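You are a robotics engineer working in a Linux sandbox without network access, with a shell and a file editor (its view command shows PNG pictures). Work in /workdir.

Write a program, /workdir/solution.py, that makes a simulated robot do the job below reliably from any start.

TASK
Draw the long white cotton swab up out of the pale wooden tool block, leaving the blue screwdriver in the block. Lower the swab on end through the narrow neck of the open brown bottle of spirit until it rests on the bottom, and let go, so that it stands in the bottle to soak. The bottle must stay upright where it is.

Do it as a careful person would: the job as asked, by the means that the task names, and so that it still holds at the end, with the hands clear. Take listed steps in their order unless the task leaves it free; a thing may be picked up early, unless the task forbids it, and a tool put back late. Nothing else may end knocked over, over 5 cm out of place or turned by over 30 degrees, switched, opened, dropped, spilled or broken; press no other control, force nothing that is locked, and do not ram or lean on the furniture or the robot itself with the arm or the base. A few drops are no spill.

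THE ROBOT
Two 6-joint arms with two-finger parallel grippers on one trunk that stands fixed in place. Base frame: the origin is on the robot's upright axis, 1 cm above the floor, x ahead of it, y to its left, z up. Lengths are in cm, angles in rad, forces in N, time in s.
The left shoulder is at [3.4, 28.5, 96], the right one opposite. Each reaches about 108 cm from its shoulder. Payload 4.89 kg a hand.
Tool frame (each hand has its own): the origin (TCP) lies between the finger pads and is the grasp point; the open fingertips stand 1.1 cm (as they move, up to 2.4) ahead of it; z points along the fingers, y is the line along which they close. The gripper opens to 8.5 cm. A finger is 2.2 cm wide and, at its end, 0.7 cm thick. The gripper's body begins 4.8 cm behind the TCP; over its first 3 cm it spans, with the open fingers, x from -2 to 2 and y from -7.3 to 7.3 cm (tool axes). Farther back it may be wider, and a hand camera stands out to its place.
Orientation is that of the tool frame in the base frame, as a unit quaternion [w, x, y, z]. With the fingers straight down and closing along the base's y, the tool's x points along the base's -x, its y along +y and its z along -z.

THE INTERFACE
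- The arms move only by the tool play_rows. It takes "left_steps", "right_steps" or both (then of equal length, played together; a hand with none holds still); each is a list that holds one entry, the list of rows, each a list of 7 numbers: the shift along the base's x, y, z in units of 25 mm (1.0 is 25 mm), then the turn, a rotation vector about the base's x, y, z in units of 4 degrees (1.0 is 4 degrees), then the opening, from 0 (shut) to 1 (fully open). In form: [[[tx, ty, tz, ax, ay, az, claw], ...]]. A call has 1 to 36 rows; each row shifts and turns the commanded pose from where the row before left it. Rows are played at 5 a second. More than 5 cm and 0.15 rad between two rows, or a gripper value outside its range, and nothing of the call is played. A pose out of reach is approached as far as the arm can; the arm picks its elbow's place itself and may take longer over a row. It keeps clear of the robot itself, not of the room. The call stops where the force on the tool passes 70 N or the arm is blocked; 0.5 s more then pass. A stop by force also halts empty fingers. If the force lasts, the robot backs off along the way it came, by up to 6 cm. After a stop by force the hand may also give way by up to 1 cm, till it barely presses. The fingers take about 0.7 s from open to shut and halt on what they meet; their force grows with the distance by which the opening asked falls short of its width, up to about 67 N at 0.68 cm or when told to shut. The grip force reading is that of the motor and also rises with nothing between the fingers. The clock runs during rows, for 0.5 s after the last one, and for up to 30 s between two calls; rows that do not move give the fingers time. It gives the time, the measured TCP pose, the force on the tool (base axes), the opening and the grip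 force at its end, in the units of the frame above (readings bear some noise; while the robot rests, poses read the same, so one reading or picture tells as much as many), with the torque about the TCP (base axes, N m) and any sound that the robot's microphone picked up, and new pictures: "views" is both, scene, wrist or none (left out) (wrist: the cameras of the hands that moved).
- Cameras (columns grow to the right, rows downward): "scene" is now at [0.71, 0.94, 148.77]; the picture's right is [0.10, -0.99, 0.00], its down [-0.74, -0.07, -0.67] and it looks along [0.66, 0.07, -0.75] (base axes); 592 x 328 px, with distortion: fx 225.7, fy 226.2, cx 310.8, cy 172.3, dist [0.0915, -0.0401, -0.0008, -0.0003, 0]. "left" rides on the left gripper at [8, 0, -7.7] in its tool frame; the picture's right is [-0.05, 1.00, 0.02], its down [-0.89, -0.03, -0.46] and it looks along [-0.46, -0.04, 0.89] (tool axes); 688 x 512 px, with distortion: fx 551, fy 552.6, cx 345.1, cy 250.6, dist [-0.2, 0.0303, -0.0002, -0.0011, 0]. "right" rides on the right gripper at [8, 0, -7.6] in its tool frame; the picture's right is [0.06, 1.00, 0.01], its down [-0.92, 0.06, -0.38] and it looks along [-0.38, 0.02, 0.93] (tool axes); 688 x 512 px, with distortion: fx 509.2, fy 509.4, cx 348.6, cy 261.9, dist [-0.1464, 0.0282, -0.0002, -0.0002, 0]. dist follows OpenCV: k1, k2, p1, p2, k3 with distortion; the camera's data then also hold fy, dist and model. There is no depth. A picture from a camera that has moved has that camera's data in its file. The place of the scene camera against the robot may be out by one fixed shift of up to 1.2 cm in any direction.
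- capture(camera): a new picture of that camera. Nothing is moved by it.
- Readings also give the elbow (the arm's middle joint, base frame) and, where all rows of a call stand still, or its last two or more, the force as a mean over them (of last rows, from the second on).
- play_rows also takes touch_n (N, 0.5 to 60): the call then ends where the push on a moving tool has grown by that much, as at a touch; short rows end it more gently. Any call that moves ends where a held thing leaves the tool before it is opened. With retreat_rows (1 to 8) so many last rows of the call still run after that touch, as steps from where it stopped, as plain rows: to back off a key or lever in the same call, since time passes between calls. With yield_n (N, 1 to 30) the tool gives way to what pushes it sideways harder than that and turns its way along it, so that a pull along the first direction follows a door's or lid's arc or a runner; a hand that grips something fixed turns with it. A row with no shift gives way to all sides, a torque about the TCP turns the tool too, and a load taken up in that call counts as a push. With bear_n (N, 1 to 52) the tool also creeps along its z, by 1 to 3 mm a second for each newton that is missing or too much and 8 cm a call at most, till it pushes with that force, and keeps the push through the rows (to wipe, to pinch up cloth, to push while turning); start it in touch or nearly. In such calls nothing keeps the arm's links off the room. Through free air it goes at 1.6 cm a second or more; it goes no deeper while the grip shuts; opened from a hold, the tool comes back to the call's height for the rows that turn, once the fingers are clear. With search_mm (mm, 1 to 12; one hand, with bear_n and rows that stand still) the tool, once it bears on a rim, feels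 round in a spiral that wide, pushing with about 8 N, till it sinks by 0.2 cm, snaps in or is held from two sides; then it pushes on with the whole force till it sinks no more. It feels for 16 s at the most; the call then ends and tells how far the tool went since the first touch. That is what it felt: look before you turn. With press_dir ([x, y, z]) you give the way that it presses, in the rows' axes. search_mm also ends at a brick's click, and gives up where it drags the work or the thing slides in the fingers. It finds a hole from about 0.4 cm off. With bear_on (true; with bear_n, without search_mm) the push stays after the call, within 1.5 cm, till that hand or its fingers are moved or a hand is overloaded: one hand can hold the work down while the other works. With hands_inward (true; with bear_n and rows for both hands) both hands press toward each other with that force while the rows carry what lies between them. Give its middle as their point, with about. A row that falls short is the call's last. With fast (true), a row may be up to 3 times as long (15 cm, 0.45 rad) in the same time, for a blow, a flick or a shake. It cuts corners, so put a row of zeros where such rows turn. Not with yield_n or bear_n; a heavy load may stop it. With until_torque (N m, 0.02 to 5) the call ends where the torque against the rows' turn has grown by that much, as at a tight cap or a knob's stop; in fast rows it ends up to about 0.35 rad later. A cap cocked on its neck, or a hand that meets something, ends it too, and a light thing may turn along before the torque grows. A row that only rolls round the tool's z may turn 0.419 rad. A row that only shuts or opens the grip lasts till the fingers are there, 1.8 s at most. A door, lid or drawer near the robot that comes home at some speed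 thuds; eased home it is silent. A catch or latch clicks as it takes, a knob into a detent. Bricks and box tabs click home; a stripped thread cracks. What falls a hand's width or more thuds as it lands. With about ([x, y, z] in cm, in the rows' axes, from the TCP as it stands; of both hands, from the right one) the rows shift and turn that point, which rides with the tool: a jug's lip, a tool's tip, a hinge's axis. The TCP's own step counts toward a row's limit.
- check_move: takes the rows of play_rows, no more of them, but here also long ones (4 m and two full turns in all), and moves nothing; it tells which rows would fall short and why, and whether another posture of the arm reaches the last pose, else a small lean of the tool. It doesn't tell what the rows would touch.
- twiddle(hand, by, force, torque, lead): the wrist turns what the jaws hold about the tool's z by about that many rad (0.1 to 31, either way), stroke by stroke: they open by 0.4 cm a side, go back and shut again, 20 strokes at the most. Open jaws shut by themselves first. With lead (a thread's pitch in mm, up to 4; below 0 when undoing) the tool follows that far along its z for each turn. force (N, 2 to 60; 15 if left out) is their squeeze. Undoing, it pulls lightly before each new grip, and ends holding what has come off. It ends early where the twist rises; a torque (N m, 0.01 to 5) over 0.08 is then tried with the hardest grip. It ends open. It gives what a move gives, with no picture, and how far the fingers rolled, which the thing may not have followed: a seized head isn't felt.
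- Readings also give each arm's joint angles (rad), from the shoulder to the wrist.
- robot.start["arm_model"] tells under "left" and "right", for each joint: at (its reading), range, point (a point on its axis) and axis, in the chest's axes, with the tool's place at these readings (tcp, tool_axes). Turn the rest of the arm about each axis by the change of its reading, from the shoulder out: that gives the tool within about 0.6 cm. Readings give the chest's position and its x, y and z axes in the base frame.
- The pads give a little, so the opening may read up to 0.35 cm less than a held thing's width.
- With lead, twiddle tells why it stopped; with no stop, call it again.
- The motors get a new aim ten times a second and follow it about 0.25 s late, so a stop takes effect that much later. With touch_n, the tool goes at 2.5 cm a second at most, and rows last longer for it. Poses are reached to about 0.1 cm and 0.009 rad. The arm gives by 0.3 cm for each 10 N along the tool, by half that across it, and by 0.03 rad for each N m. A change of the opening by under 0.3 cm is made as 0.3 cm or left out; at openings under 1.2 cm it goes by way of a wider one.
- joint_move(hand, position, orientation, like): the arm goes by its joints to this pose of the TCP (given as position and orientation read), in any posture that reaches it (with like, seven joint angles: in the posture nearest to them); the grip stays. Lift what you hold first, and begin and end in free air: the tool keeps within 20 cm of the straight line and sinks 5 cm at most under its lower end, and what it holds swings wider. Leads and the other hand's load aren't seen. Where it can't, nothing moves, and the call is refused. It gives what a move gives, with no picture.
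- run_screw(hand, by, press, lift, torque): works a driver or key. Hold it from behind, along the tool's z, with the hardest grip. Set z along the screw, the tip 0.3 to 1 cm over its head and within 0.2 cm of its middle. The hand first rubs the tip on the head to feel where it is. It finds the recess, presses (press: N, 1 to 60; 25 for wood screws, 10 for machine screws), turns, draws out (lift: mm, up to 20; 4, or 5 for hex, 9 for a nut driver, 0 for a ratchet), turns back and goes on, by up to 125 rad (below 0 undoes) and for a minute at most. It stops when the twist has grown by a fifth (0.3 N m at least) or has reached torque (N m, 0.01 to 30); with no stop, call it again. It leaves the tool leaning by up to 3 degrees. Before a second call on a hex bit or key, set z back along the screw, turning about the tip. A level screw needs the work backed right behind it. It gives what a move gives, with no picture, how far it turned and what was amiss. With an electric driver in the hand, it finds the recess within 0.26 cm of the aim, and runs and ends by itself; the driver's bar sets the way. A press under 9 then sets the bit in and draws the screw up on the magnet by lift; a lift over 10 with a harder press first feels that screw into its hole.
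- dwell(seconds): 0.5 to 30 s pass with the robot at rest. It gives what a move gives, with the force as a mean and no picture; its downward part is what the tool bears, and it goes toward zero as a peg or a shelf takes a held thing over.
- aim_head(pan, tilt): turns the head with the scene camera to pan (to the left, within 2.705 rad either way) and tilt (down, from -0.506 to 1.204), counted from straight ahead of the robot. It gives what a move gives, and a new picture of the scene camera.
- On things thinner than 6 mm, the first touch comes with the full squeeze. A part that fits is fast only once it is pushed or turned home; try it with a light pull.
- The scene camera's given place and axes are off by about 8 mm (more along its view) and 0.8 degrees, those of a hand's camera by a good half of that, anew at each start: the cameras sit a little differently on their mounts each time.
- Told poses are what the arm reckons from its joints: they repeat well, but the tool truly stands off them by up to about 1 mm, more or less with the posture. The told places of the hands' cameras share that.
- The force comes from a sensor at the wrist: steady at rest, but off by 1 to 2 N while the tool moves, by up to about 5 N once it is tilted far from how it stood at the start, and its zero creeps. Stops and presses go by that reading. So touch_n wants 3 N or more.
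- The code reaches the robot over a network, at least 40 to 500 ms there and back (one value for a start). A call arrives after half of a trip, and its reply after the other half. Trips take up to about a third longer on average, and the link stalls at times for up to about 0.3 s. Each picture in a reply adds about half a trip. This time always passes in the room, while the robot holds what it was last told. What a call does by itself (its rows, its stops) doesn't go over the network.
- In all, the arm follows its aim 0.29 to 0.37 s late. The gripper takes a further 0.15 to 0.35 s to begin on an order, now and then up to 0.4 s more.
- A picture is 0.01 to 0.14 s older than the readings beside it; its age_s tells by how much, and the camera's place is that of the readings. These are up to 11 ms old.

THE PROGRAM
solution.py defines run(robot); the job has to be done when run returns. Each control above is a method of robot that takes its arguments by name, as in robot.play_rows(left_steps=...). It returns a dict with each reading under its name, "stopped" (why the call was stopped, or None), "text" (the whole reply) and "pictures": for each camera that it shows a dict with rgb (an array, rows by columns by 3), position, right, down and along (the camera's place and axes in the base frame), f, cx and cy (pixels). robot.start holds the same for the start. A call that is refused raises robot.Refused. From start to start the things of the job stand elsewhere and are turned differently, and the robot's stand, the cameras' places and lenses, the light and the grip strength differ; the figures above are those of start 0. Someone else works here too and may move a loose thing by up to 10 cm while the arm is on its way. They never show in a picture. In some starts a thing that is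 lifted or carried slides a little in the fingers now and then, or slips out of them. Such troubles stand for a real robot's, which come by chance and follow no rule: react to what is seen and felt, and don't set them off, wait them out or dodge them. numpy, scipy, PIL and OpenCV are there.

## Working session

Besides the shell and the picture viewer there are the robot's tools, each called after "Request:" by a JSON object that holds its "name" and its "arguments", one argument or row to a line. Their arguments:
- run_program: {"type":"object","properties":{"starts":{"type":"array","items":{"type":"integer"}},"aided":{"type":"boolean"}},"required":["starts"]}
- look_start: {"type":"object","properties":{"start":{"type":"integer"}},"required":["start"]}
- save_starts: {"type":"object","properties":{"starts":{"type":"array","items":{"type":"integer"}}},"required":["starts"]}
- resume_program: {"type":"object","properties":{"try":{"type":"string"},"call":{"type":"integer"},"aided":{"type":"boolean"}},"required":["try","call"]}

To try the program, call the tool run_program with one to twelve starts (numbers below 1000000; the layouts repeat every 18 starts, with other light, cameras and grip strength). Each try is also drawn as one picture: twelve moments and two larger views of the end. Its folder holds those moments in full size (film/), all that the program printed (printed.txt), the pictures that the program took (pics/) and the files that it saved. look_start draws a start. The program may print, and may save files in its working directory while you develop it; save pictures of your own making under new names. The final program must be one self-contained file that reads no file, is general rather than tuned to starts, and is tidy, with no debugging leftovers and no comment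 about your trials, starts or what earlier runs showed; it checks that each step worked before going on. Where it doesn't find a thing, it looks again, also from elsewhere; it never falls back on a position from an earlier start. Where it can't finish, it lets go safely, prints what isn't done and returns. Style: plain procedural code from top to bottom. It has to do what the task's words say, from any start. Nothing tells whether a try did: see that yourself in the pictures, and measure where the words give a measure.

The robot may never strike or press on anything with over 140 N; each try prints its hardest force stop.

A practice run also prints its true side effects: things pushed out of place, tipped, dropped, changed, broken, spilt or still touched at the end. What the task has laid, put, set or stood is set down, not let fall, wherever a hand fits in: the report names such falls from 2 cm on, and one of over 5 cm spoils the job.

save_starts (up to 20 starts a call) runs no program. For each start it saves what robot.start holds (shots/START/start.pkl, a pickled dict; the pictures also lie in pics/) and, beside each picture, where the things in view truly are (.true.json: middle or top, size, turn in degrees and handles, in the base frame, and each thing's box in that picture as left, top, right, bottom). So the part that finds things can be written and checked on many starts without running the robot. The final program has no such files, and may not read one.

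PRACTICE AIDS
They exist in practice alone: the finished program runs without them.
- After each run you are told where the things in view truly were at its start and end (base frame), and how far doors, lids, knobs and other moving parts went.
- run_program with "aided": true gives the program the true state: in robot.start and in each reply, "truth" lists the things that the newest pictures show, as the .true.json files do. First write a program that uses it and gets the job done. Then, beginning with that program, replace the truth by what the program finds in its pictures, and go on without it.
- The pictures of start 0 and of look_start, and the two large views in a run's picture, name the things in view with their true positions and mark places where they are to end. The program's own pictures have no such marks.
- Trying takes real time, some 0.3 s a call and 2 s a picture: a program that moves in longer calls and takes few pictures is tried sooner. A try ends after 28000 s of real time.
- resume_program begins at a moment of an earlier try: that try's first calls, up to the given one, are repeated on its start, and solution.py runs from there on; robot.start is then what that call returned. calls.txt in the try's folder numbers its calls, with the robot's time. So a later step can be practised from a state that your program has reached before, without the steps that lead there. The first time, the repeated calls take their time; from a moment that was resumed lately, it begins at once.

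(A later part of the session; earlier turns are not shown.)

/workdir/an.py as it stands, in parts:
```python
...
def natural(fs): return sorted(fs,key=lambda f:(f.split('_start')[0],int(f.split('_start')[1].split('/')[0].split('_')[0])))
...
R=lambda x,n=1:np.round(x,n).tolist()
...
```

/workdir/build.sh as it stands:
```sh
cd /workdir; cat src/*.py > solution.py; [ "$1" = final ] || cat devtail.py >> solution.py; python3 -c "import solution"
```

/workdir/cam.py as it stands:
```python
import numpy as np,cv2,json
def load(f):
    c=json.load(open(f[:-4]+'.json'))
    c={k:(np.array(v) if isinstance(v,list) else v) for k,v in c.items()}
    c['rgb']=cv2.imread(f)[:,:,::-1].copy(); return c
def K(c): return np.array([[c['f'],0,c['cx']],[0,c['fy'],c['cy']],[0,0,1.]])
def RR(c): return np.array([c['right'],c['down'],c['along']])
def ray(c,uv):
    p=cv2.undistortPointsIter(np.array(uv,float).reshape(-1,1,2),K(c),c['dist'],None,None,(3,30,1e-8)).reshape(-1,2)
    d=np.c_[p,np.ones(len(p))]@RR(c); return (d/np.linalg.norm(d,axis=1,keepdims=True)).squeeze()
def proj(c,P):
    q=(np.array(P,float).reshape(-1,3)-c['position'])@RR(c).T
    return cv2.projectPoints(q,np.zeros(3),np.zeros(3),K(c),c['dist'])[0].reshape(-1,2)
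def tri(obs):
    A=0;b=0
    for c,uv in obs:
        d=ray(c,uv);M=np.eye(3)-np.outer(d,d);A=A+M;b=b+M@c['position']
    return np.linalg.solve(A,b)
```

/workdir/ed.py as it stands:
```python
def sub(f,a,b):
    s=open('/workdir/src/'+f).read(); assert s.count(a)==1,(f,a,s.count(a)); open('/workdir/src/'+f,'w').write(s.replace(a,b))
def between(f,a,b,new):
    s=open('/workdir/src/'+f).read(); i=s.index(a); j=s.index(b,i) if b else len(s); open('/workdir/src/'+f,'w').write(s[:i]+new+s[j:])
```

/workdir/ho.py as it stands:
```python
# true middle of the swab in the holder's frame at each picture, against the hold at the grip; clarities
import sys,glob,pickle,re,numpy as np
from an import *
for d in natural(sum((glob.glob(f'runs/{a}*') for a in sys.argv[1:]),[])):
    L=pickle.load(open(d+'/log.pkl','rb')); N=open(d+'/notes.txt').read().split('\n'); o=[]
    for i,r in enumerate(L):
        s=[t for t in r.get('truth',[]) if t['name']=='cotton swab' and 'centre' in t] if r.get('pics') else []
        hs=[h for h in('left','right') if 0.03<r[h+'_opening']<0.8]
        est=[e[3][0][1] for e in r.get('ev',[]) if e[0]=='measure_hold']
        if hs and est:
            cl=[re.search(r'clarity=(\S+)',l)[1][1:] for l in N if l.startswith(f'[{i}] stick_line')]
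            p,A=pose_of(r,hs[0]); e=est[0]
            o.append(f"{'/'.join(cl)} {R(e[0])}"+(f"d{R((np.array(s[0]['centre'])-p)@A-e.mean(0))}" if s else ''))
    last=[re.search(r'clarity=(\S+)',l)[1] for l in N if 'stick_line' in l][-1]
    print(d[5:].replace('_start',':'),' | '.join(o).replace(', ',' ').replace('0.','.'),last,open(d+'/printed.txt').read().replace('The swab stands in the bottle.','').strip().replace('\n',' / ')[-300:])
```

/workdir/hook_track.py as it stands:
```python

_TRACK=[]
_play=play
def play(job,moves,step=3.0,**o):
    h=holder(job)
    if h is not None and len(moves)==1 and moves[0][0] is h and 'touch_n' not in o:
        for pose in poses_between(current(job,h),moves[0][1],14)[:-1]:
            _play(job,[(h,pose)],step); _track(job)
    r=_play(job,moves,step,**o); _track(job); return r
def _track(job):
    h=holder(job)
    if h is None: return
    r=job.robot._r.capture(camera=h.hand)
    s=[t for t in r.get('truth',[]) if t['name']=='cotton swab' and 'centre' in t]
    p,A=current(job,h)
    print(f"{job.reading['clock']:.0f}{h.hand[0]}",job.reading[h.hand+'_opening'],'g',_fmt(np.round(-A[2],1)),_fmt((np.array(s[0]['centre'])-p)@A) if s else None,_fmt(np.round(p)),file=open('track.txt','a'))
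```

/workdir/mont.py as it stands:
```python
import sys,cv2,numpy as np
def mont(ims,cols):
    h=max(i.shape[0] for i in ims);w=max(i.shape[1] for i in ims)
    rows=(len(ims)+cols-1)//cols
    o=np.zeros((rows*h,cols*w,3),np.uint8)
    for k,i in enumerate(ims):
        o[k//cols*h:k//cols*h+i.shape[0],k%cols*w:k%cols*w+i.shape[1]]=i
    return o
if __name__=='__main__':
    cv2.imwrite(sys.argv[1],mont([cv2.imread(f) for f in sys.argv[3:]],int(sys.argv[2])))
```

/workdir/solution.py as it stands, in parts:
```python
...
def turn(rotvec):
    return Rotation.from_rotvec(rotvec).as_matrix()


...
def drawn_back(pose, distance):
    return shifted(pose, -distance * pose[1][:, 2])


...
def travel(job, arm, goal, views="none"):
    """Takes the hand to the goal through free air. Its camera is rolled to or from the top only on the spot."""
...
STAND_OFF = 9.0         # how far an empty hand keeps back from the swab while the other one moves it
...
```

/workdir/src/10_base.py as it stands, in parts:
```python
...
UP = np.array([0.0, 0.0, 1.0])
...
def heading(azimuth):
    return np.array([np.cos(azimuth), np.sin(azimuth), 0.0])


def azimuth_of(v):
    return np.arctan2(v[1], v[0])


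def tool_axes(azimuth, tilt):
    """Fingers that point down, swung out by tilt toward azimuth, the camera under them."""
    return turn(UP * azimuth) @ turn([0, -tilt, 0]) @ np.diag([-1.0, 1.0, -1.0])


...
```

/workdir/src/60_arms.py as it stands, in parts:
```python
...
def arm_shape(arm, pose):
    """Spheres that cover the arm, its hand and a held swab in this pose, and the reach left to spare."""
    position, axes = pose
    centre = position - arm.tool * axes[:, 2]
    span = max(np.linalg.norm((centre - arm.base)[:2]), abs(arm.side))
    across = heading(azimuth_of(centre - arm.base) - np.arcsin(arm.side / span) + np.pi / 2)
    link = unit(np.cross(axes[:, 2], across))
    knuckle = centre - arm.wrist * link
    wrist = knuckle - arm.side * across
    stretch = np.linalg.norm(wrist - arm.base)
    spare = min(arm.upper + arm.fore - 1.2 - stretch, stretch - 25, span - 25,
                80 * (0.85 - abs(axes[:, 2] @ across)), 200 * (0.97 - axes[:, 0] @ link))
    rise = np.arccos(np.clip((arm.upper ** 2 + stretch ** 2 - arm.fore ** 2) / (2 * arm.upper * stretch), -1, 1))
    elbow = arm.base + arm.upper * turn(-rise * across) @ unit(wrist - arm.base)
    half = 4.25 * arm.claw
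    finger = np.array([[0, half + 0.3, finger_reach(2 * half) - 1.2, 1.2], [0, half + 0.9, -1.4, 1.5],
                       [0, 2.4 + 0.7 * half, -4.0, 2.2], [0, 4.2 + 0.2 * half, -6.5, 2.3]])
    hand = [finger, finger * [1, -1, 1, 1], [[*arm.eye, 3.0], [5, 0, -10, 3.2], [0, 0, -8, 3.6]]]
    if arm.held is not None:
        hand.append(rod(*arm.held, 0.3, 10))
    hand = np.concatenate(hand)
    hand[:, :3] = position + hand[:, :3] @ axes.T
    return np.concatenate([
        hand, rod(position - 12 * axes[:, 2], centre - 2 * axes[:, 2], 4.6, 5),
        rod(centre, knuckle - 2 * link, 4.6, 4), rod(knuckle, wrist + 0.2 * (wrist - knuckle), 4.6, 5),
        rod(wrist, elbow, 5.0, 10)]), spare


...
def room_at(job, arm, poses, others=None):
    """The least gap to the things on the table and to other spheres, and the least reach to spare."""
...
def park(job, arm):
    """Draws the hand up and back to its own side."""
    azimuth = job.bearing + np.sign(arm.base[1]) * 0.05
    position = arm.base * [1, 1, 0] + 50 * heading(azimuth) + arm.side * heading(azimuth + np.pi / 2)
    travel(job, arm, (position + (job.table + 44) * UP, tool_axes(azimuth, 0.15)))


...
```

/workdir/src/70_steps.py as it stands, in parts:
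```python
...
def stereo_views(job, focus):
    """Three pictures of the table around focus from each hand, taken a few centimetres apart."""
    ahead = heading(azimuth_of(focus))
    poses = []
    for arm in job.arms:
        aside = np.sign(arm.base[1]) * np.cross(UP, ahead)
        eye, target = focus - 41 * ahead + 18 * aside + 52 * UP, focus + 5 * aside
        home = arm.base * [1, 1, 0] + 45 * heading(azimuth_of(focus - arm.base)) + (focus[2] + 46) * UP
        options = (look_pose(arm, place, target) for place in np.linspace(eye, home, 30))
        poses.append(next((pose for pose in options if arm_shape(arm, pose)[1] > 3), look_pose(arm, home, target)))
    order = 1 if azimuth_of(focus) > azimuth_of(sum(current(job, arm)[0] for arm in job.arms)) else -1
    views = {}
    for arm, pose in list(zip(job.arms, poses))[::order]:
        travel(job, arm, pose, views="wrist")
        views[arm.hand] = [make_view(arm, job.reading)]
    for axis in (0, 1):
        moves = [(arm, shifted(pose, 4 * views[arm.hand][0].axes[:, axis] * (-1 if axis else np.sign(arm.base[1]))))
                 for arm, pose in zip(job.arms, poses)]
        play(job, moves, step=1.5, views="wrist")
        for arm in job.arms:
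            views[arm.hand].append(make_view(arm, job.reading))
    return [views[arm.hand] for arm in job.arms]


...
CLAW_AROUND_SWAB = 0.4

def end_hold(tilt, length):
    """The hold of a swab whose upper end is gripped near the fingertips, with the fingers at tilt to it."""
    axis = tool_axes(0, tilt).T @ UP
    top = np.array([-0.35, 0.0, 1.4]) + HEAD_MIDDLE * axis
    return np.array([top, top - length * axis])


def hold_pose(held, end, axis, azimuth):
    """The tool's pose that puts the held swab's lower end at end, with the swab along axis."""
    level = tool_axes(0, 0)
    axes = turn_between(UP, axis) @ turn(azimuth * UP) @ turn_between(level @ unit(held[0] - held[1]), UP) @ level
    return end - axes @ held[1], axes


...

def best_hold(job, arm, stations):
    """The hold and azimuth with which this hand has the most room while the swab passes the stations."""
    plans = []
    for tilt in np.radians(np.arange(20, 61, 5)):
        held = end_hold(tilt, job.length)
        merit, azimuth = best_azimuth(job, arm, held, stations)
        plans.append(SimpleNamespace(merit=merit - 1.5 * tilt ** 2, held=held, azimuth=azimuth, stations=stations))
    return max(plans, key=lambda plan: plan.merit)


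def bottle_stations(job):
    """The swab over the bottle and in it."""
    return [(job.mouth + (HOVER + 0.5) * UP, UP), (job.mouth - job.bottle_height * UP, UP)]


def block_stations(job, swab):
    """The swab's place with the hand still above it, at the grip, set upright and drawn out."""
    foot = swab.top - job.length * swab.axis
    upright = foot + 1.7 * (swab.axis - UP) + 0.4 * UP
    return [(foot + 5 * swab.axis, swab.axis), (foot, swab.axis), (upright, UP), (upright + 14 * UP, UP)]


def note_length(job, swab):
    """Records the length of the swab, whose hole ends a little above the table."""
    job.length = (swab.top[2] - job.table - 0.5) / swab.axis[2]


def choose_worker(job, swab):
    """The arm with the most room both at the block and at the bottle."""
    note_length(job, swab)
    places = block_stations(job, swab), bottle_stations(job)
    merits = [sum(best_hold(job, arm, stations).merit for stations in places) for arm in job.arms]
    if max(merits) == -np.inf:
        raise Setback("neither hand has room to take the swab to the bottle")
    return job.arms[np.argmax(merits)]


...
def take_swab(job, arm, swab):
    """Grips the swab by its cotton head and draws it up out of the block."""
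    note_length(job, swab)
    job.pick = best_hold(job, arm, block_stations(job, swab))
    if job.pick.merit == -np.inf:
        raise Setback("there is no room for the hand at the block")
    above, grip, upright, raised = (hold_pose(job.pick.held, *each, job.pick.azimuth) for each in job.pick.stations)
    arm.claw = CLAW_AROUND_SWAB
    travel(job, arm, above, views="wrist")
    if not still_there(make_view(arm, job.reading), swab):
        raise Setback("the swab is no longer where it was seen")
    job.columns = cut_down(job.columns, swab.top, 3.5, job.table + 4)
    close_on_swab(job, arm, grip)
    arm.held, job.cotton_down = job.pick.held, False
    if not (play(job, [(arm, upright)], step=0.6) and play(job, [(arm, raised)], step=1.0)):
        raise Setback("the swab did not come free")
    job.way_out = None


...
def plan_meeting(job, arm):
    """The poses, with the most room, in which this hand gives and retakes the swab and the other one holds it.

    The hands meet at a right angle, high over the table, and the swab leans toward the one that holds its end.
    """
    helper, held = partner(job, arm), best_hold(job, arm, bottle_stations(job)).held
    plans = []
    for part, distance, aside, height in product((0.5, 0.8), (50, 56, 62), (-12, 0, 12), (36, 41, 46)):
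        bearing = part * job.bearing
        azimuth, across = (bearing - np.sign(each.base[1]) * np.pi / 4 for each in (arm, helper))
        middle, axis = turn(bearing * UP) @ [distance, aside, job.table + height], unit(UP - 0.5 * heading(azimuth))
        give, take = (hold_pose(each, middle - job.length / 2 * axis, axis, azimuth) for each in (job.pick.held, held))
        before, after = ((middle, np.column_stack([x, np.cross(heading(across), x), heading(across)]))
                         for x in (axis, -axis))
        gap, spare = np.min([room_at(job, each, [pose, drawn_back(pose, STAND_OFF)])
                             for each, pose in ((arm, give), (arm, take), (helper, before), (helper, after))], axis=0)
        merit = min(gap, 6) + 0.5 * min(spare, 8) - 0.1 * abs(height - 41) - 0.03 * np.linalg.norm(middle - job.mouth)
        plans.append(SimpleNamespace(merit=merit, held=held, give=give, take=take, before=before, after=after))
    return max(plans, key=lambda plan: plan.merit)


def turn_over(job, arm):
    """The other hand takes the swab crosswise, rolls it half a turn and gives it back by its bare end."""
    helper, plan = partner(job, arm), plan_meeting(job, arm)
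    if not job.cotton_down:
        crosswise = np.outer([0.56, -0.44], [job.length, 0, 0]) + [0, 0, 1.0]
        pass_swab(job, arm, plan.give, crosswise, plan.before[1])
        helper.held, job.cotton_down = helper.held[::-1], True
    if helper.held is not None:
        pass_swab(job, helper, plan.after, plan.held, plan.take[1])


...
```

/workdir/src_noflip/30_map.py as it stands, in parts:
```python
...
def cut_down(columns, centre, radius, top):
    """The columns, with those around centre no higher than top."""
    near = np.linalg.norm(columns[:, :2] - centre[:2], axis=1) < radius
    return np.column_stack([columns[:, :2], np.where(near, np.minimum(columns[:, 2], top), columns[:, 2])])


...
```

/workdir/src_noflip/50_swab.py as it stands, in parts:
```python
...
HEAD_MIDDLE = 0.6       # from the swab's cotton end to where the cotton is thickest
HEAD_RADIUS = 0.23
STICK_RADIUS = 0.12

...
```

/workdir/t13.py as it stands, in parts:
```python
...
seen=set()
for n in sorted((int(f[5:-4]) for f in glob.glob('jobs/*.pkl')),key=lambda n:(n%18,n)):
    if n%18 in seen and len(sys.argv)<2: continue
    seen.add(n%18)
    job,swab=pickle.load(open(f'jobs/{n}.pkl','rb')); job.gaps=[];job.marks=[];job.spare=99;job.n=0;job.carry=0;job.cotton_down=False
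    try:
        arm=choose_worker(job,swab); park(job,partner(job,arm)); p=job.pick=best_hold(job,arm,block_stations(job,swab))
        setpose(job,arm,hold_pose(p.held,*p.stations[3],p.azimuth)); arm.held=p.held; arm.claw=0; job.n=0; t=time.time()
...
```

```bash
cd /workdir && python3 - <<'EOF'
import glob,pickle
rows=[]
for f in glob.glob('runs/*/log.pkl'):
    try: L=pickle.load(open(f,'rb'))
    except Exception: continue
    for h in('left','right'):
        k=h+'_joint angles'
        J=[r[k] for r in L if k in r]
        if J: rows.append((max(J)[:4],h,f[5:-8]))
for r in sorted(rows)[::-1][:14]: print(r)
EOF
```

```text
([0.988, 0.581, 0.0, 0.712], 'left', '021_start116')
([0.916, -0.045, 0.0, 1.419], 'left', '016_start116')
([0.909, 0.578, 0.0, 0.752], 'left', '017_start116')
([0.906, 0.576, 0.0, 0.75], 'left', '019_start116')
([0.901, 0.485, 0.0, 0.988], 'left', '020_start134')
([0.897, 0.572, 0.0, 0.75], 'left', '010_start8')
([0.897, 0.569, 0.0, 0.754], 'left', '008_start8')
([0.897, 0.567, 0.0, 0.747], 'left', '009_start8')
([0.787, 0.579, 0.0, 0.668], 'left', '010_start26')
([0.77, 0.785, 0.0, 1.339], 'left', '017_start123')
([0.763, 0.213, 0.0, 1.133], 'left', '006_start8')
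([0.761, 0.511, 0.0, 1.562], 'left', '011_start29')
([0.754, 0.513, 0.0, 1.531], 'left', '012_start101')
([0.738, 0.677, 0.0, 1.543], 'left', '016_start119')
```

```bash
cd /workdir && cp -r src src_flip1 && python3 - <<'EOF'
from ed import *
A='60_arms.py'; F='70_steps.py'
sub(A,'''    across = heading(azimuth_of(centre - arm.base) - np.arcsin(arm.side / span) + np.pi / 2)
''','''    swing = azimuth_of(centre - arm.base) - np.arcsin(arm.side / span)
    across = heading(swing + np.pi / 2)
''')
sub(A,'''span - 25,
                80 * (0.85''','''span - 25,
                80 * (0.97 + np.sign(arm.base[1]) * swing),
                80 * (0.85''')
sub(A,'azimuth = job.bearing + np.sign(arm.base[1]) * 0.05','azimuth = np.clip(job.bearing, -0.88, 0.88) + np.sign(arm.base[1]) * 0.05')
sub(F,'''45 * heading(azimuth_of(focus - arm.base)) + (focus[2] + 46) * UP''','''45 * heading(np.clip(azimuth_of(focus - arm.base), -1, 1)) + (focus[2] + 46) * UP''')
between(F,'def end_hold','def hold_pose','''def end_hold(tilt, length, cotton_up):
    """The hold of a swab that is gripped by its stick, just under its upper end or head, at tilt to the fingers."""
    axis = tool_axes(0, tilt).T @ UP
    top = np.array([-0.3, 0.0, 1.4]) + (HEAD_LENGTH + 0.8 / np.sin(tilt) if cotton_up else 0.6) * axis
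    return np.array([top, top - length * axis])


''')
sub(F,'def best_hold(job, arm, stations):','def best_hold(job, arm, stations, cotton_up):')
sub(F,'''np.arange(20, 61, 5)):
        held = end_hold(tilt, job.length)''','''np.arange(30 if cotton_up else 20, 61, 5)):
        held = end_hold(tilt, job.length, cotton_up)''')
sub(F,'''    places = block_stations(job, swab), bottle_stations(job)
    merits = [sum(best_hold(job, arm, stations).merit for stations in places) for arm in job.arms]
''','''    merits = [best_hold(job, arm, block_stations(job, swab), True).merit
              + best_hold(job, arm, bottle_stations(job), False).merit for arm in job.arms]
''')
sub(F,'job.pick = best_hold(job, arm, block_stations(job, swab))','job.pick = best_hold(job, arm, block_stations(job, swab), True)')
sub(F,'best_hold(job, arm, bottle_stations(job)).held','best_hold(job, arm, bottle_stations(job), False).held')
sub(F,'np.outer([0.56, -0.44], [job.length, 0, 0]) + [0, 0, 1.0]','np.outer([0.62, -0.38], [job.length, 0, 0]) + [0, 0, 1.6]')
sub(F,'Grips the swab by its cotton head and','Grips the swab under its cotton head and')
sub('50_swab.py','HEAD_RADIUS = 0.23\n','HEAD_LENGTH = 1.9\nHEAD_RADIUS = 0.23\n')
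EOF
sed -i 's/best_hold(job,arm,block_stations(job,swab))/best_hold(job,arm,block_stations(job,swab),True)/; s/r,.tilts.,/r,"m",round(p.merit,1),"tilts",/' t13.py; python3 t13.py all | cut -c1-130
```

```text
0 36 right ok m 3.1 tilts 40 20 calls 17 gaps [3.3, 3.1] min 3.1 spare 8.2 carry 124 at [62.0, -3.0, 41.0] cpu 1.0
0 108 right ok m 3.0 tilts 40 20 calls 17 gaps [2.9, 2.9] min 2.9 spare 8.1 carry 125 at [62.0, -3.0, 41.0] cpu 0.9
0 126 right ok m 3.0 tilts 40 20 calls 17 gaps [3.5, 3.1] min 3.1 spare 8.2 carry 124 at [62.0, -3.0, 41.0] cpu 1.1
1 37 right ok m 3.2 tilts 40 20 calls 17 gaps [3.0, 2.4] min 2.4 spare 8.8 carry 122 at [62.0, -3.0, 41.0] cpu 0.9
1 109 right ok m 3.2 tilts 40 20 calls 17 gaps [3.2, 2.6] min 2.6 spare 8.7 carry 122 at [62.0, -4.0, 41.0] cpu 1.1
1 127 right ok m 3.2 tilts 40 20 calls 17 gaps [2.8, 2.5] min 2.5 spare 8.7 carry 122 at [62.0, -3.0, 41.0] cpu 0.9
2 110 left ok m 3.4 tilts 35 20 calls 17 gaps [2.6, 2.4] min 2.4 spare 5.6 carry 114 at [62.0, -2.0, 41.0] cpu 1.1
2 128 left ok m 3.4 tilts 35 20 calls 17 gaps [3.0, 2.5] min 2.5 spare 5.4 carry 114 at [62.0, -2.0, 41.0] cpu 0.9
3 111 left ok m 3.7 tilts 30 35 calls 19 gaps [3.0, 3.1] min 3.0 spare 9.5 carry 115 at [62.0, 0.0, 41.0] cpu 1.0
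3 129 left ok m 3.7 tilts 30 35 calls 19 gaps [3.1, 3.1] min 3.1 spare 9.6 carry 114 at [62.0, 0.0, 41.0] cpu 1.1
4 112 right ok m 2.3 tilts 35 45 calls 18 gaps [3.1, 3.2] min 3.1 spare 2.5 carry 138 at [62.0, -4.0, 41.0] cpu 1.2
5 113 right ok m 3.1 tilts 40 25 calls 17 gaps [3.4, 2.7] min 2.7 spare 2.6 carry 144 at [62.0, -6.0, 41.0] cpu 0.8
6 114 left ok m 3.5 tilts 30 30 calls 17 gaps [3.0, 3.1] min 3.0 spare 9.8 carry 122 at [62.0, 4.0, 41.0] cpu 1.0
7 25 left ok m 3.1 tilts 45 20 calls 17 gaps [3.0, 3.1] min 3.0 spare 9.2 carry 114 at [62.0, -0.0, 41.0] cpu 1.0
7 115 left ok m 3.1 tilts 45 25 calls 17 gaps [3.5, 3.2] min 3.2 spare 9.3 carry 114 at [62.0, -0.0, 41.0] cpu 1.1
8 116 right ok m 3.5 tilts 30 20 calls 16 gaps [3.5, 3.1] min 3.1 spare 1.3 carry 149 at [62.0, -14.0, 41.0] cpu 2.6
9 27 right ok m 2.0 tilts 30 20 calls 18 gaps [2.5, 2.6] min 2.5 spare 2.3 carry 131 at [62.0, -14.0, 41.0] cpu 1.1
9 117 right ok m 1.9 tilts 30 20 calls 18 gaps [2.4, 2.5] min 2.4 spare 2.3 carry 131 at [62.0, -14.0, 41.0] cpu 1.0
10 28 right ok m 3.0 tilts 35 30 calls 18 gaps [2.5, 2.4] min 2.4 spare 7.1 carry 135 at [62.0, -12.0, 41.0] cpu 0.9
10 118 right ok m 3.0 tilts 35 25 calls 18 gaps [2.2, 2.2] min 2.2 spare 6.8 carry 135 at [62.0, -12.0, 41.0] cpu 1.1
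11 29 left ok m 3.6 tilts 30 20 calls 20 gaps [3.0, 2.5] min 2.5 spare 5.1 carry 123 at [62.0, -1.0, 41.0] cpu 1.1
11 101 left ok m 2.9 tilts 30 20 calls 19 gaps [2.5, 2.5] min 2.5 spare 5.1 carry 122 at [62.0, -1.0, 41.0] cpu 1.1
11 119 left ok m 3.7 tilts 30 20 calls 20 gaps [3.1, 2.6] min 2.2 spare 5.0 carry 122 at [62.0, -1.0, 41.0] cpu 4.5
12 30 right ok m 1.0 tilts 30 25 calls 18 gaps [2.5, 3.0] min 2.5 spare 3.2 carry 138 at [62.0, -14.0, 41.0] cpu 1.0
12 102 right ok m 0.9 tilts 30 30 calls 18 gaps [3.1, 2.8] min 2.8 spare 3.9 carry 131 at [62.0, -4.0, 41.0] cpu 0.9
12 120 right ok m 1.4 tilts 35 25 calls 18 gaps [3.3, 2.8] min 2.8 spare 2.6 carry 131 at [62.0, -4.0, 41.0] cpu 1.0
13 31 right ok m 2.7 tilts 45 20 calls 17 gaps [2.8, 2.6] min 2.6 spare 6.7 carry 124 at [62.0, 0.0, 41.0] cpu 1.1
13 103 right ok m 2.8 tilts 45 25 calls 17 gaps [3.1, 2.6] min 2.6 spare 6.6 carry 124 at [62.0, 0.0, 41.0] cpu 1.9
13 121 right ok m 2.7 tilts 35 20 calls 17 gaps [3.1, 2.6] min 2.6 spare 6.6 carry 131 at [62.0, -12.0, 41.0] cpu 1.0
14 32 right ok m 1.5 tilts 30 20 calls 18 gaps [3.2, 3.3] min 3.2 spare 1.9 carry 132 at [62.0, -7.0, 41.0] cpu 1.0
14 104 right ok m 1.1 tilts 40 20 calls 18 gaps [3.7, 3.3] min 3.3 spare 2.8 carry 134 at [62.0, -4.0, 41.0] cpu 1.1
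14 122 right ok m 3.0 tilts 45 20 calls 17 gaps [3.1, 3.2] min 3.1 spare 1.7 carry 131 at [62.0, -4.0, 41.0] cpu 1.0
15 33 right ok m 3.3 tilts 30 20 calls 17 gaps [2.8, 2.5] min 2.5 spare 8.3 carry 120 at [61.0, -15.0, 41.0] cpu 1.1
15 105 right ok m 3.7 tilts 30 20 calls 17 gaps [2.6, 2.6] min 2.6 spare 8.1 carry 120 at [61.0, -15.0, 41.0] cpu 1.1
15 123 right ok m 3.7 tilts 30 20 calls 17 gaps [2.5, 2.5] min 2.5 spare 8.2 carry 120 at [61.0, -15.0, 41.0] cpu 1.1
16 34 left ok m 3.7 tilts 30 45 calls 17 gaps [3.2, 2.8] min 2.8 spare 5.6 carry 132 at [62.0, 2.0, 41.0] cpu 1.0
16 106 left ok m 3.5 tilts 30 45 calls 17 gaps [3.2, 2.8] min 2.8 spare 5.7 carry 132 at [62.0, 2.0, 41.0] cpu 1.1
16 124 left ok m 3.7 tilts 30 45 calls 17 gaps [3.5, 2.8] min 2.8 spare 5.5 carry 132 at [62.0, 2.0, 41.0] cpu 1.3
17 35 left ok m 3.2 tilts 30 30 calls 17 gaps [2.5, 2.3] min 2.3 spare 3.9 carry 139 at [62.0, 6.0, 41.0] cpu 1.3
17 107 left ok m 2.7 tilts 30 30 calls 17 gaps [2.7, 2.2] min 2.2 spare 3.1 carry 138 at [62.0, 6.0, 41.0] cpu 1.1
17 125 left ok m 2.9 tilts 30 30 calls 17 gaps [2.6, 2.3] min 2.3 spare 3.4 carry 139 at [62.0, 6.0, 41.0] cpu 1.0
```

```bash
cd /workdir && cat > hook_shuttle.py <<'EOF'

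_pass=pass_swab
def pass_swab(job,giver,offer,held,axes):
    a=drawn_back(offer,STAND_OFF); travel(job,giver,a)
    b=a[0]-6*heading(azimuth_of(a[1][:,2]))-4*UP, turn(0.15*a[1][:,2])@a[1]
    for _ in range(5):
        play(job,[(giver,b)],2.0); play(job,[(giver,a)],2.0)
    _pass(job,giver,offer,held,axes)
EOF
cat > trk.py <<'EOF'
import sys,glob,re,numpy as np
from an import natural,R
for d in natural(glob.glob(f'runs/{sys.argv[1]}*')):
    o=[];last=None;ph=None;pl=None
    for l in open(d+'/track.txt'):
        t=l.split()[0]; B=re.findall(r'\[[^]]*\]',l)
        if len(B)<3: continue
        c=np.array(eval(B[1]))[[0,2]]
        if t[-1]!=ph: o.append((f'..{pl}' if pl else '')+'\n   '); last=None; ph=t[-1]
        if last is None or np.linalg.norm(c-last)>.17: o.append(f'{t}({l.split()[1]}){R(c,2)}'); last=c
        pl=t
    print(d,' '.join(o),'..',pl)
EOF
sh build.sh; cat hook_track.py hook_shuttle.py >> solution.py
```

```text
(no output)
```

Request:
{"name": "run_program", "arguments": {
  "starts": [133,132,116,110,138,107],
  "aided": true
}}

```text
start 133: the program ran to its end; ended at 468 s after 212 calls; force stops 0; side effects: swab on the floor; swab was dropped, not set down; picture: runs/022_start133/film.png
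truly, at the start (base frame, cm): spirit bottle top [76.4, -1.5, 79.8], turned -115.0 degrees; pen pot middle [70.2, 21.4, 84.5], turned -177.0 degrees; book middle [92.4, -15.9, 91.9], turned -45.0 degrees; yellow polishing cloth middle [66.4, 42.3, 79.4], its own corners [[52.1, 43.0, 79.5], [65.3, 28.3, 79.4], [80.1, 41.5, 79.5], [66.9, 56.2, 79.4]], 100% lying open; spirit bottle middle [76.4, -1.5, 86.0], turned -115.0 degrees; toothbrush middle [83.9, 15.7, 80.2], turned 42.0 degrees; felt polishing block middle [86.7, 37.9, 80.6], turned -71.0 degrees; spirit bottle cap middle [100.1, -37.1, 80.2], turned -82.0 degrees
truly, at the end (base frame, cm): cotton swab middle [58.3, -17.6, -0.2], turned -151.0 degrees; spirit bottle top [76.4, -1.5, 79.8], turned -115.0 degrees; pen pot middle [70.2, 21.4, 84.5], turned -177.0 degrees
Setback: the fingers missed the swab.
Setback: the swab slipped out of the fingers.
Setback: the swab was not found.
Setback: the swab was not found.
Setback: the swab was not found.
Not done: the swab does not stand in the bottle.

start 132: the program ran to its end; ended at 450 s after 201 calls; force stops 0; side effects: swab on the floor; swab was dropped, not set down; picture: runs/022_start132/film.png
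truly, at the start (base frame, cm): cotton swab middle [88.6, 22.6, 87.2], turned 126.0 degrees; spirit bottle top [84.7, 1.7, 79.2], turned 119.0 degrees; book middle [67.5, 20.1, 88.9], turned 156.0 degrees; felt polishing block middle [80.0, 55.4, 80.2], turned -31.0 degrees; toothbrush middle [83.7, 36.2, 79.7], turned 41.0 degrees; yellow polishing cloth middle [60.2, 56.5, 78.8], its own corners [[46.0, 55.1, 78.9], [61.1, 42.6, 78.8], [73.8, 57.7, 78.9], [58.6, 70.2, 78.9]], 100% lying open; filling cradle middle [90.3, 52.9, 80.3], turned -40.0 degrees; small screwdriver middle [96.2, 29.1, 85.6], turned -34.0 degrees; polish tin lid middle [85.0, 62.1, 80.5], turned -40.0 degrees; spirit bottle middle [84.7, 1.7, 85.4], turned 119.0 degrees; metal polish tin middle [85.0, 62.1, 79.7], turned -40.0 degrees; wooden tool block middle [92.2, 26.2, 80.9], turned -54.0 degrees; glass soaking dish middle [99.0, 47.9, 80.9], turned -44.0 degrees; ribbed steel lighter snuffer lid middle [90.7, 70.0, 86.5], turned to -0.0 degrees (shut 0.0, open 95.0); brass barley lighter snuffer lid middle [86.3, 73.9, 86.5], turned to -0.0 degrees (shut 0.0, open 95.0); black enamel lighter middle [95.1, 65.7, 83.6], turned -47.0 degrees
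truly, at the end (base frame, cm): spirit bottle top [84.7, 1.7, 79.2], turned 119.0 degrees; book middle [67.5, 20.1, 88.9], turned 156.0 degrees
truly, parts that move: ribbed steel lighter snuffer lid turns from 0 (shut) to 95 (open) degrees: -0 at the start, -0 to -0 on the way, -0 at the end; brass barley lighter snuffer lid turns from 0 (shut) to 95 (open) degrees: -0 at the start, -0 to -0 on the way, -0 at the end
Setback: the fingers missed the swab.
Setback: the swab slipped out of the fingers.
Setback: the swab was not found.
Setback: the swab was not found.
Setback: the swab was not found.
Not done: the swab does not stand in the bottle.

start 116: the program ran to its end; ended at 307 s after 186 calls; force stops 0; side effects: swab was dropped, not set down; picture: runs/022_start116/film.png
truly, at the start (base frame, cm): book middle [53.4, -60.3, 89.9], turned -4.0 degrees; wooden tool block middle [74.9, -51.9, 81.7], turned -68.0 degrees; small screwdriver middle [79.6, -50.0, 86.5], turned -48.0 degrees; yellow polishing cloth middle [76.5, -7.8, 79.7], its own corners [[65.6, 1.6, 79.7], [67.0, -18.1, 79.7], [86.8, -16.7, 79.7], [85.3, 2.9, 79.7]], 100% lying open
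truly, at the end (base frame, cm): cotton swab middle [65.1, 2.6, 79.7], turned -20.0 degrees; spirit bottle top [65.8, -94.0, 80.0], turned 132.0 degrees; book middle [53.4, -60.3, 89.9], turned -4.0 degrees
Setback: the fingers met something beside the swab.
Setback: the swab slipped out of the fingers.
Setback: the right hand was held up on its way.
Setback: the right hand was held up on its way.
Setback: the right hand was held up on its way.
Setback: the left hand was held up on its way.
Not done: the swab does not stand in the bottle.

start 110: the program ran to its end; ended at 216 s after 148 calls; force stops 0; side effects: none; picture: runs/022_start110/film.png
truly, at the start (base frame, cm): cotton swab middle [88.5, -0.5, 79.3], turned 131.0 degrees; spirit bottle top [74.8, -4.8, 72.1], turned -31.0 degrees; yellow polishing cloth middle [69.0, 36.1, 71.8], its own corners [[56.2, 37.4, 71.8], [67.3, 23.6, 71.8], [81.2, 34.6, 71.8], [70.2, 48.5, 71.8]], 100% lying open; book middle [84.7, -21.6, 81.3], turned -171.0 degrees; spirit bottle middle [74.8, -4.8, 77.7], turned -31.0 degrees; felt polishing block middle [85.7, 32.2, 72.9], turned -71.0 degrees; toothbrush middle [83.7, 12.8, 72.4], turned 2.0 degrees; polish tin lid middle [89.7, 39.9, 73.3], turned -13.0 degrees; metal polish tin middle [89.7, 39.9, 72.5], turned -13.0 degrees; brass barley lighter snuffer lid middle [96.0, 46.7, 78.7], turned to -0.0 degrees (shut 0.0, open 95.0)
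truly, at the end (base frame, cm): cotton swab middle [75.2, -4.9, 79.2], turned -13.0 degrees; spirit bottle top [74.8, -4.8, 72.1], turned -31.0 degrees
truly, parts that move: brass barley lighter snuffer lid turns from 0 (shut) to 95 (open) degrees: -0 at the start, -0 to -0 on the way, -0 at the end
The swab stands in the bottle.

start 138: the program ran to its end; ended at 231 s after 149 calls; force stops 0; side effects: none; picture: runs/022_start138/film.png
truly, at the start (base frame, cm): cotton swab middle [87.3, 1.5, 85.8], turned 147.0 degrees; book middle [74.4, -10.1, 87.5], turned 112.0 degrees; spirit bottle cap middle [93.9, -38.9, 78.4], turned -38.0 degrees; spirit bottle middle [93.4, -14.1, 84.0], turned -38.0 degrees; yellow polishing cloth middle [65.3, 41.6, 77.6], its own corners [[51.4, 43.0, 77.7], [63.5, 28.0, 77.7], [78.5, 40.1, 77.7], [66.5, 55.0, 77.7]], 100% lying open
truly, at the end (base frame, cm): cotton swab middle [93.2, -13.7, 85.7], turned 47.0 degrees; spirit bottle top [93.4, -14.1, 78.0], turned -38.0 degrees
truly, parts that move: chrome diamond lighter snuffer lid turns from 0 (shut) to 95 (open) degrees: -0 at the start, -0 to -0 on the way, -0 at the end; chrome diamond lighter roller turns from 0 (shut) to 360 (open) degrees: 0 at the start, 0 to 0 on the way, 0 at the end
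The swab stands in the bottle.

start 107: the program ran to its end; ended at 237 s after 151 calls; force stops 0; side effects: none; picture: runs/022_start107/film.png
truly, at the start (base frame, cm): spirit bottle top [98.4, 12.1, 70.8], turned 13.0 degrees; book middle [68.3, 25.4, 80.8], turned -83.0 degrees; yellow polishing cloth middle [67.2, 54.3, 70.5], its own corners [[54.6, 52.7, 70.5], [68.4, 41.9, 70.5], [79.3, 55.7, 70.5], [65.5, 66.5, 70.5]], 100% lying open; felt polishing block middle [83.7, 54.8, 71.7], turned -44.0 degrees; fuel can spout middle [78.0, 76.9, 81.2], turned to -0.0 degrees (shut 0.0, open 90.0)
truly, at the end (base frame, cm): cotton swab middle [98.2, 11.9, 77.8], turned 76.0 degrees; spirit bottle top [98.4, 12.1, 70.8], turned 13.0 degrees; book middle [68.3, 25.4, 80.8], turned -83.0 degrees; magnifying glass middle [92.3, 64.5, 121.1], turned -26.0 degrees
truly, parts that move: fuel can spout turns from 0 (shut) to 90 (open) degrees: -0 at the start, -0 to -0 on the way, -0 at the end; chrome diamond lighter snuffer lid turns from 0 (shut) to 95 (open) degrees: -0 at the start, -0 to -0 on the way, -0 at the end; chrome diamond lighter roller turns from 0 (shut) to 360 (open) degrees: 0 at the start, 0 to 0 on the way, 0 at the end
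The swab stands in the bottle.
```

```bash
cd /workdir && python3 trk.py 022; python3 ho.py 022
```

```text
runs/022_start107 
    55l(0.2)[1.53, 4.29] ..114l
    121r(0.2)[1.7, 1.54] 152r(0.16)[1.63, 1.36] 161r(0.16)[1.69, 1.14] ..175r
    182l(0.2)[2.91, 6.97] 209l(0.2)[2.7, 7.05] .. 221l
runs/022_start110 
    48l(0.2)[1.94, 4.51] 72l(0.2)[2.05, 4.34] ..102l
    109r(0.2)[1.8, 1.53] 138r(0.15)[1.78, 1.11] ..160r
    166l(0.2)[2.02, 7.59] .. 202l
runs/022_start116 
    68r(0.24)[2.08, 5.0] ..126r
    132l(0.2)[2.04, 1.63] 150l(0.2)[2.01, 0.63] 158l(0.17)[2.06, 0.44] 170l(0.17)[2.13, 0.01] 230l(0.17)[2.21, -0.21] 236l(0.2)[2.33, -0.66] 238l(0.2)[2.32, -0.83] 244l(0.17)[2.33, -1.01] .. 246l
runs/022_start132 
    55l(0.25)[1.79, 5.35] 105l(0.25)[1.96, 5.34] ..117l
    124r(0.21)[1.94, 1.63] 130r(0.21)[2.0, 0.56] 132r(0.15)[2.06, 0.05] 152r(0.21)[2.19, -0.64] 193r(0.21)[2.19, -0.95] .. 211r
runs/022_start133 
    53l(0.25)[3.11, 4.93] 68l(0.25)[3.2, 4.78] ..110l
    117r(0.21)[2.04, 1.65] 125r(0.15)[2.15, 0.17] 130r(0.25)[2.31, -0.53] 215r(0.21)[2.31, -0.82] 225r(0.15)[2.35, -1.03] .. 227r
runs/022_start138 
    53r(0.24)[2.65, 4.75] ..110r
    116l(0.19)[2.09, 1.64] 122l(0.19)[2.11, 1.41] 129l(0.19)[2.13, 1.19] 139l(0.19)[2.16, 1.02] ..169l
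    177r(0.24)[3.96, 7.4] 190r(0.24)[3.79, 7.48] .. 216r
022:107 .67/.42 [-1.8 -.0 -1.6]d[-.1 -.0 -.1] | .62/.67 [-5.3 .0 1.0]d[.1 -.1 -.2] | .98/.70 [-.5 -.0 .8]d[.0 -.0 .1] | .97/.70 [-.4 .0 .8]d[-.0 -.1 .1] 0.91 
022:110 .67/.46 [-2.2 -.0 -1.4]d[-.1 .0 -.1] | .57/.59 [-5.4 .0 1.0]d[.0 .0 -.1] | .98/.79 [-.5 .0 .8]d[-.0 -.0 -.1] | .99/.75 [-.4 -.0 .8]d[.0 -.0 -.1] 0.73 
022:116 .77/.93 [-2.0 .0 -1.6]d[-.1 .1 -.1] | .63/.19 [-6.0 .0 1.6]d[.3 -.0 -1.6] 0.19 b. / Setback: the swab slipped out of the fingers. / Setback: the right hand was held up on its way. / Setback: the right hand was held up on its way. / Setback: the right hand was held up on its way. / Setback: the left hand was held up on its way. / Not done: the swab does not stand in the bottle.
022:132 .71/.50 [-2.1 -.0 -1.5]d[-.0 .0 .0] | .14/.65 [-6.1 -.0 1.6]d[.3 .0 -2.3] 0.65 Setback: the fingers missed the swab. / Setback: the swab slipped out of the fingers. / Setback: the swab was not found. / Setback: the swab was not found. / Setback: the swab was not found. / Not done: the swab does not stand in the bottle.
022:133 .72/.65 [-2.4 .0 -.9]d[-.1 .1 -.1] | .16/.36 [-6.1 -.0 1.6]d[.2 .0 -2.1] 0.36 Setback: the fingers missed the swab. / Setback: the swab slipped out of the fingers. / Setback: the swab was not found. / Setback: the swab was not found. / Setback: the swab was not found. / Not done: the swab does not stand in the bottle.
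022:138 .63/.84 [-2.3 .0 -1.1]d[-.1 .0 -.1] | .87/.75 [-5.8 -.0 .7]d[.2 -.1 -.2] | .84/.83 [-.5 .0 .8]d[.1 -.0 .2] | .95/.86 [-.6 -.0 .9]d[.1 .1 .1] 0.88 
```

```bash
cd /workdir && cat > t18.py <<'EOF'
from dev import *
for n in sorted((int(f[5:-4]) for f in glob.glob('jobs/*.pkl')),key=lambda n:(n%18,n)):
    job,swab=pickle.load(open(f'jobs/{n}.pkl','rb')); note_length(job,swab); o=[]; w=choose_worker(job,swab)
    for arm in job.arms:
        for st,cu in((block_stations(job,swab),True),(bottle_stations(job),False)):
            p=best_hold(job,arm,st,cu)
            bare = SimpleNamespace(**{**vars(arm), "held": None, "claw": CLAW_AROUND_SWAB})
            around = SimpleNamespace(columns=cut_down(job.columns, st[0][0], 4.0, job.table + 4))
            g,s=room_at(around,bare,[hold_pose(p.held,*e,p.azimuth) for e in st])
            o.append(f"{round(np.degrees(np.arctan2(*(p.held[1]-p.held[0])[[0,2]])))}° g{g:.1f} s{s:.0f}" if p.merit>-99 else '-')
    print(n%18,n,w.hand[0],'L:',*o[:2],'R:',*o[2:],sep='  ')
EOF
python3 t18.py
```

```text
0  36  r  L:  40° g5.9 s9  45° g10.0 s7  R:  40° g6.5 s6  20° g10.3 s9
0  108  r  L:  40° g4.6 s9  45° g9.6 s7  R:  40° g6.3 s6  20° g9.8 s9
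0  126  r  L:  40° g5.8 s9  45° g10.0 s7  R:  40° g6.6 s6  20° g10.2 s9
1  37  r  L:  35° g5.4 s9  30° g8.4 s8  R:  40° g6.0 s8  20° g8.5 s18
1  109  r  L:  35° g6.3 s8  35° g8.7 s10  R:  40° g6.2 s8  20° g8.8 s18
1  127  r  L:  35° g6.3 s9  30° g8.7 s8  R:  40° g6.2 s7  20° g8.8 s18
2  110  l  L:  35° g4.7 s8  20° g8.4 s12  R:  35° g4.5 s6  20° g6.2 s17
2  128  l  L:  35° g5.9 s8  20° g8.8 s12  R:  30° g4.2 s6  20° g6.4 s17
3  111  l  L:  30° g6.3 s11  35° g8.9 s9  R:  45° g6.0 s9  25° g8.3 s10
3  129  l  L:  30° g6.4 s11  35° g6.9 s9  R:  45° g6.3 s9  25° g6.7 s10
4  112  r  L:  45° g4.6 s7  -  R:  35° g4.6 s1  45° g3.9 s9
5  113  r  L:  40° g6.8 s4  -  R:  40° g6.6 s7  25° g9.1 s10
6  114  l  L:  30° g4.8 s10  30° g5.9 s8  R:  50° g4.4 s0  35° g9.6 s9
7  25  l  L:  45° g5.8 s9  20° g10.2 s8  R:  35° g3.9 s1  20° g10.2 s10
7  115  l  L:  45° g4.7 s9  25° g10.6 s10  R:  35° g4.1 s1  20° g10.6 s9
8  116  r  L:  -  -  R:  30° g4.6 s22  20° g6.4 s11
9  27  r  L:  30° g4.0 s12  40° g2.8 s0  R:  30° g4.1 s0  20° g4.7 s13
9  117  r  L:  30° g4.9 s11  25° g1.8 s0  R:  30° g3.8 s0  20° g5.1 s14
10  28  r  L:  30° g4.6 s13  35° g5.0 s1  R:  35° g4.8 s5  30° g7.2 s10
10  118  r  L:  30° g5.0 s13  35° g4.8 s1  R:  35° g4.4 s5  25° g4.3 s8
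11  29  l  L:  30° g4.5 s14  20° g8.6 s10  R:  35° g5.4 s9  20° g8.6 s22
11  101  l  L:  30° g3.1 s13  20° g8.5 s10  R:  35° g3.0 s9  20° g8.5 s23
11  119  l  L:  30° g4.5 s15  20° g8.9 s10  R:  30° g4.9 s7  20° g8.9 s23
12  30  r  L:  40° g4.5 s10  50° g0.5 s0  R:  30° g2.3 s2  25° g4.4 s3
12  102  r  L:  40° g4.3 s10  50° g1.2 s1  R:  30° g2.2 s2  30° g4.4 s6
12  120  r  L:  40° g4.7 s9  55° g0.9 s1  R:  35° g2.7 s3  25° g3.7 s4
13  31  r  L:  30° g3.3 s4  30° g4.8 s7  R:  45° g3.8 s8  20° g8.9 s8
13  103  r  L:  30° g2.6 s4  30° g4.8 s7  R:  45° g4.0 s8  25° g7.9 s10
13  121  r  L:  30° g3.0 s3  30° g4.4 s7  R:  35° g3.9 s5  20° g8.9 s8
14  32  r  L:  35° g5.2 s9  -  R:  30° g2.6 s1  20° g10.7 s9
14  104  r  L:  35° g4.7 s9  -  R:  40° g2.6 s1  20° g4.0 s9
14  122  r  L:  35° g5.7 s9  -  R:  45° g7.5 s7  20° g10.6 s9
15  33  r  L:  35° g3.3 s9  30° g8.5 s9  R:  30° g3.7 s10  20° g8.6 s21
15  105  r  L:  30° g6.0 s11  30° g8.7 s9  R:  30° g5.2 s10  20° g8.8 s21
15  123  r  L:  30° g6.0 s10  30° g8.6 s9  R:  30° g5.8 s10  20° g8.7 s21
16  34  l  L:  30° g4.5 s10  45° g7.5 s3  R:  55° g6.0 s1  40° g9.9 s8
16  106  l  L:  30° g4.1 s10  45° g7.3 s3  R:  55° g2.9 s1  40° g10.0 s8
16  124  l  L:  30° g6.8 s11  45° g7.5 s3  R:  55° g6.8 s1  40° g7.6 s8
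17  35  l  L:  30° g4.0 s10  30° g5.1 s4  R:  -  50° g6.7 s0
17  107  l  L:  30° g3.4 s8  30° g5.0 s4  R:  -  50° g5.7 s1
17  125  l  L:  30° g3.2 s10  30° g5.6 s3  R:  -  55° g6.9 s1
```

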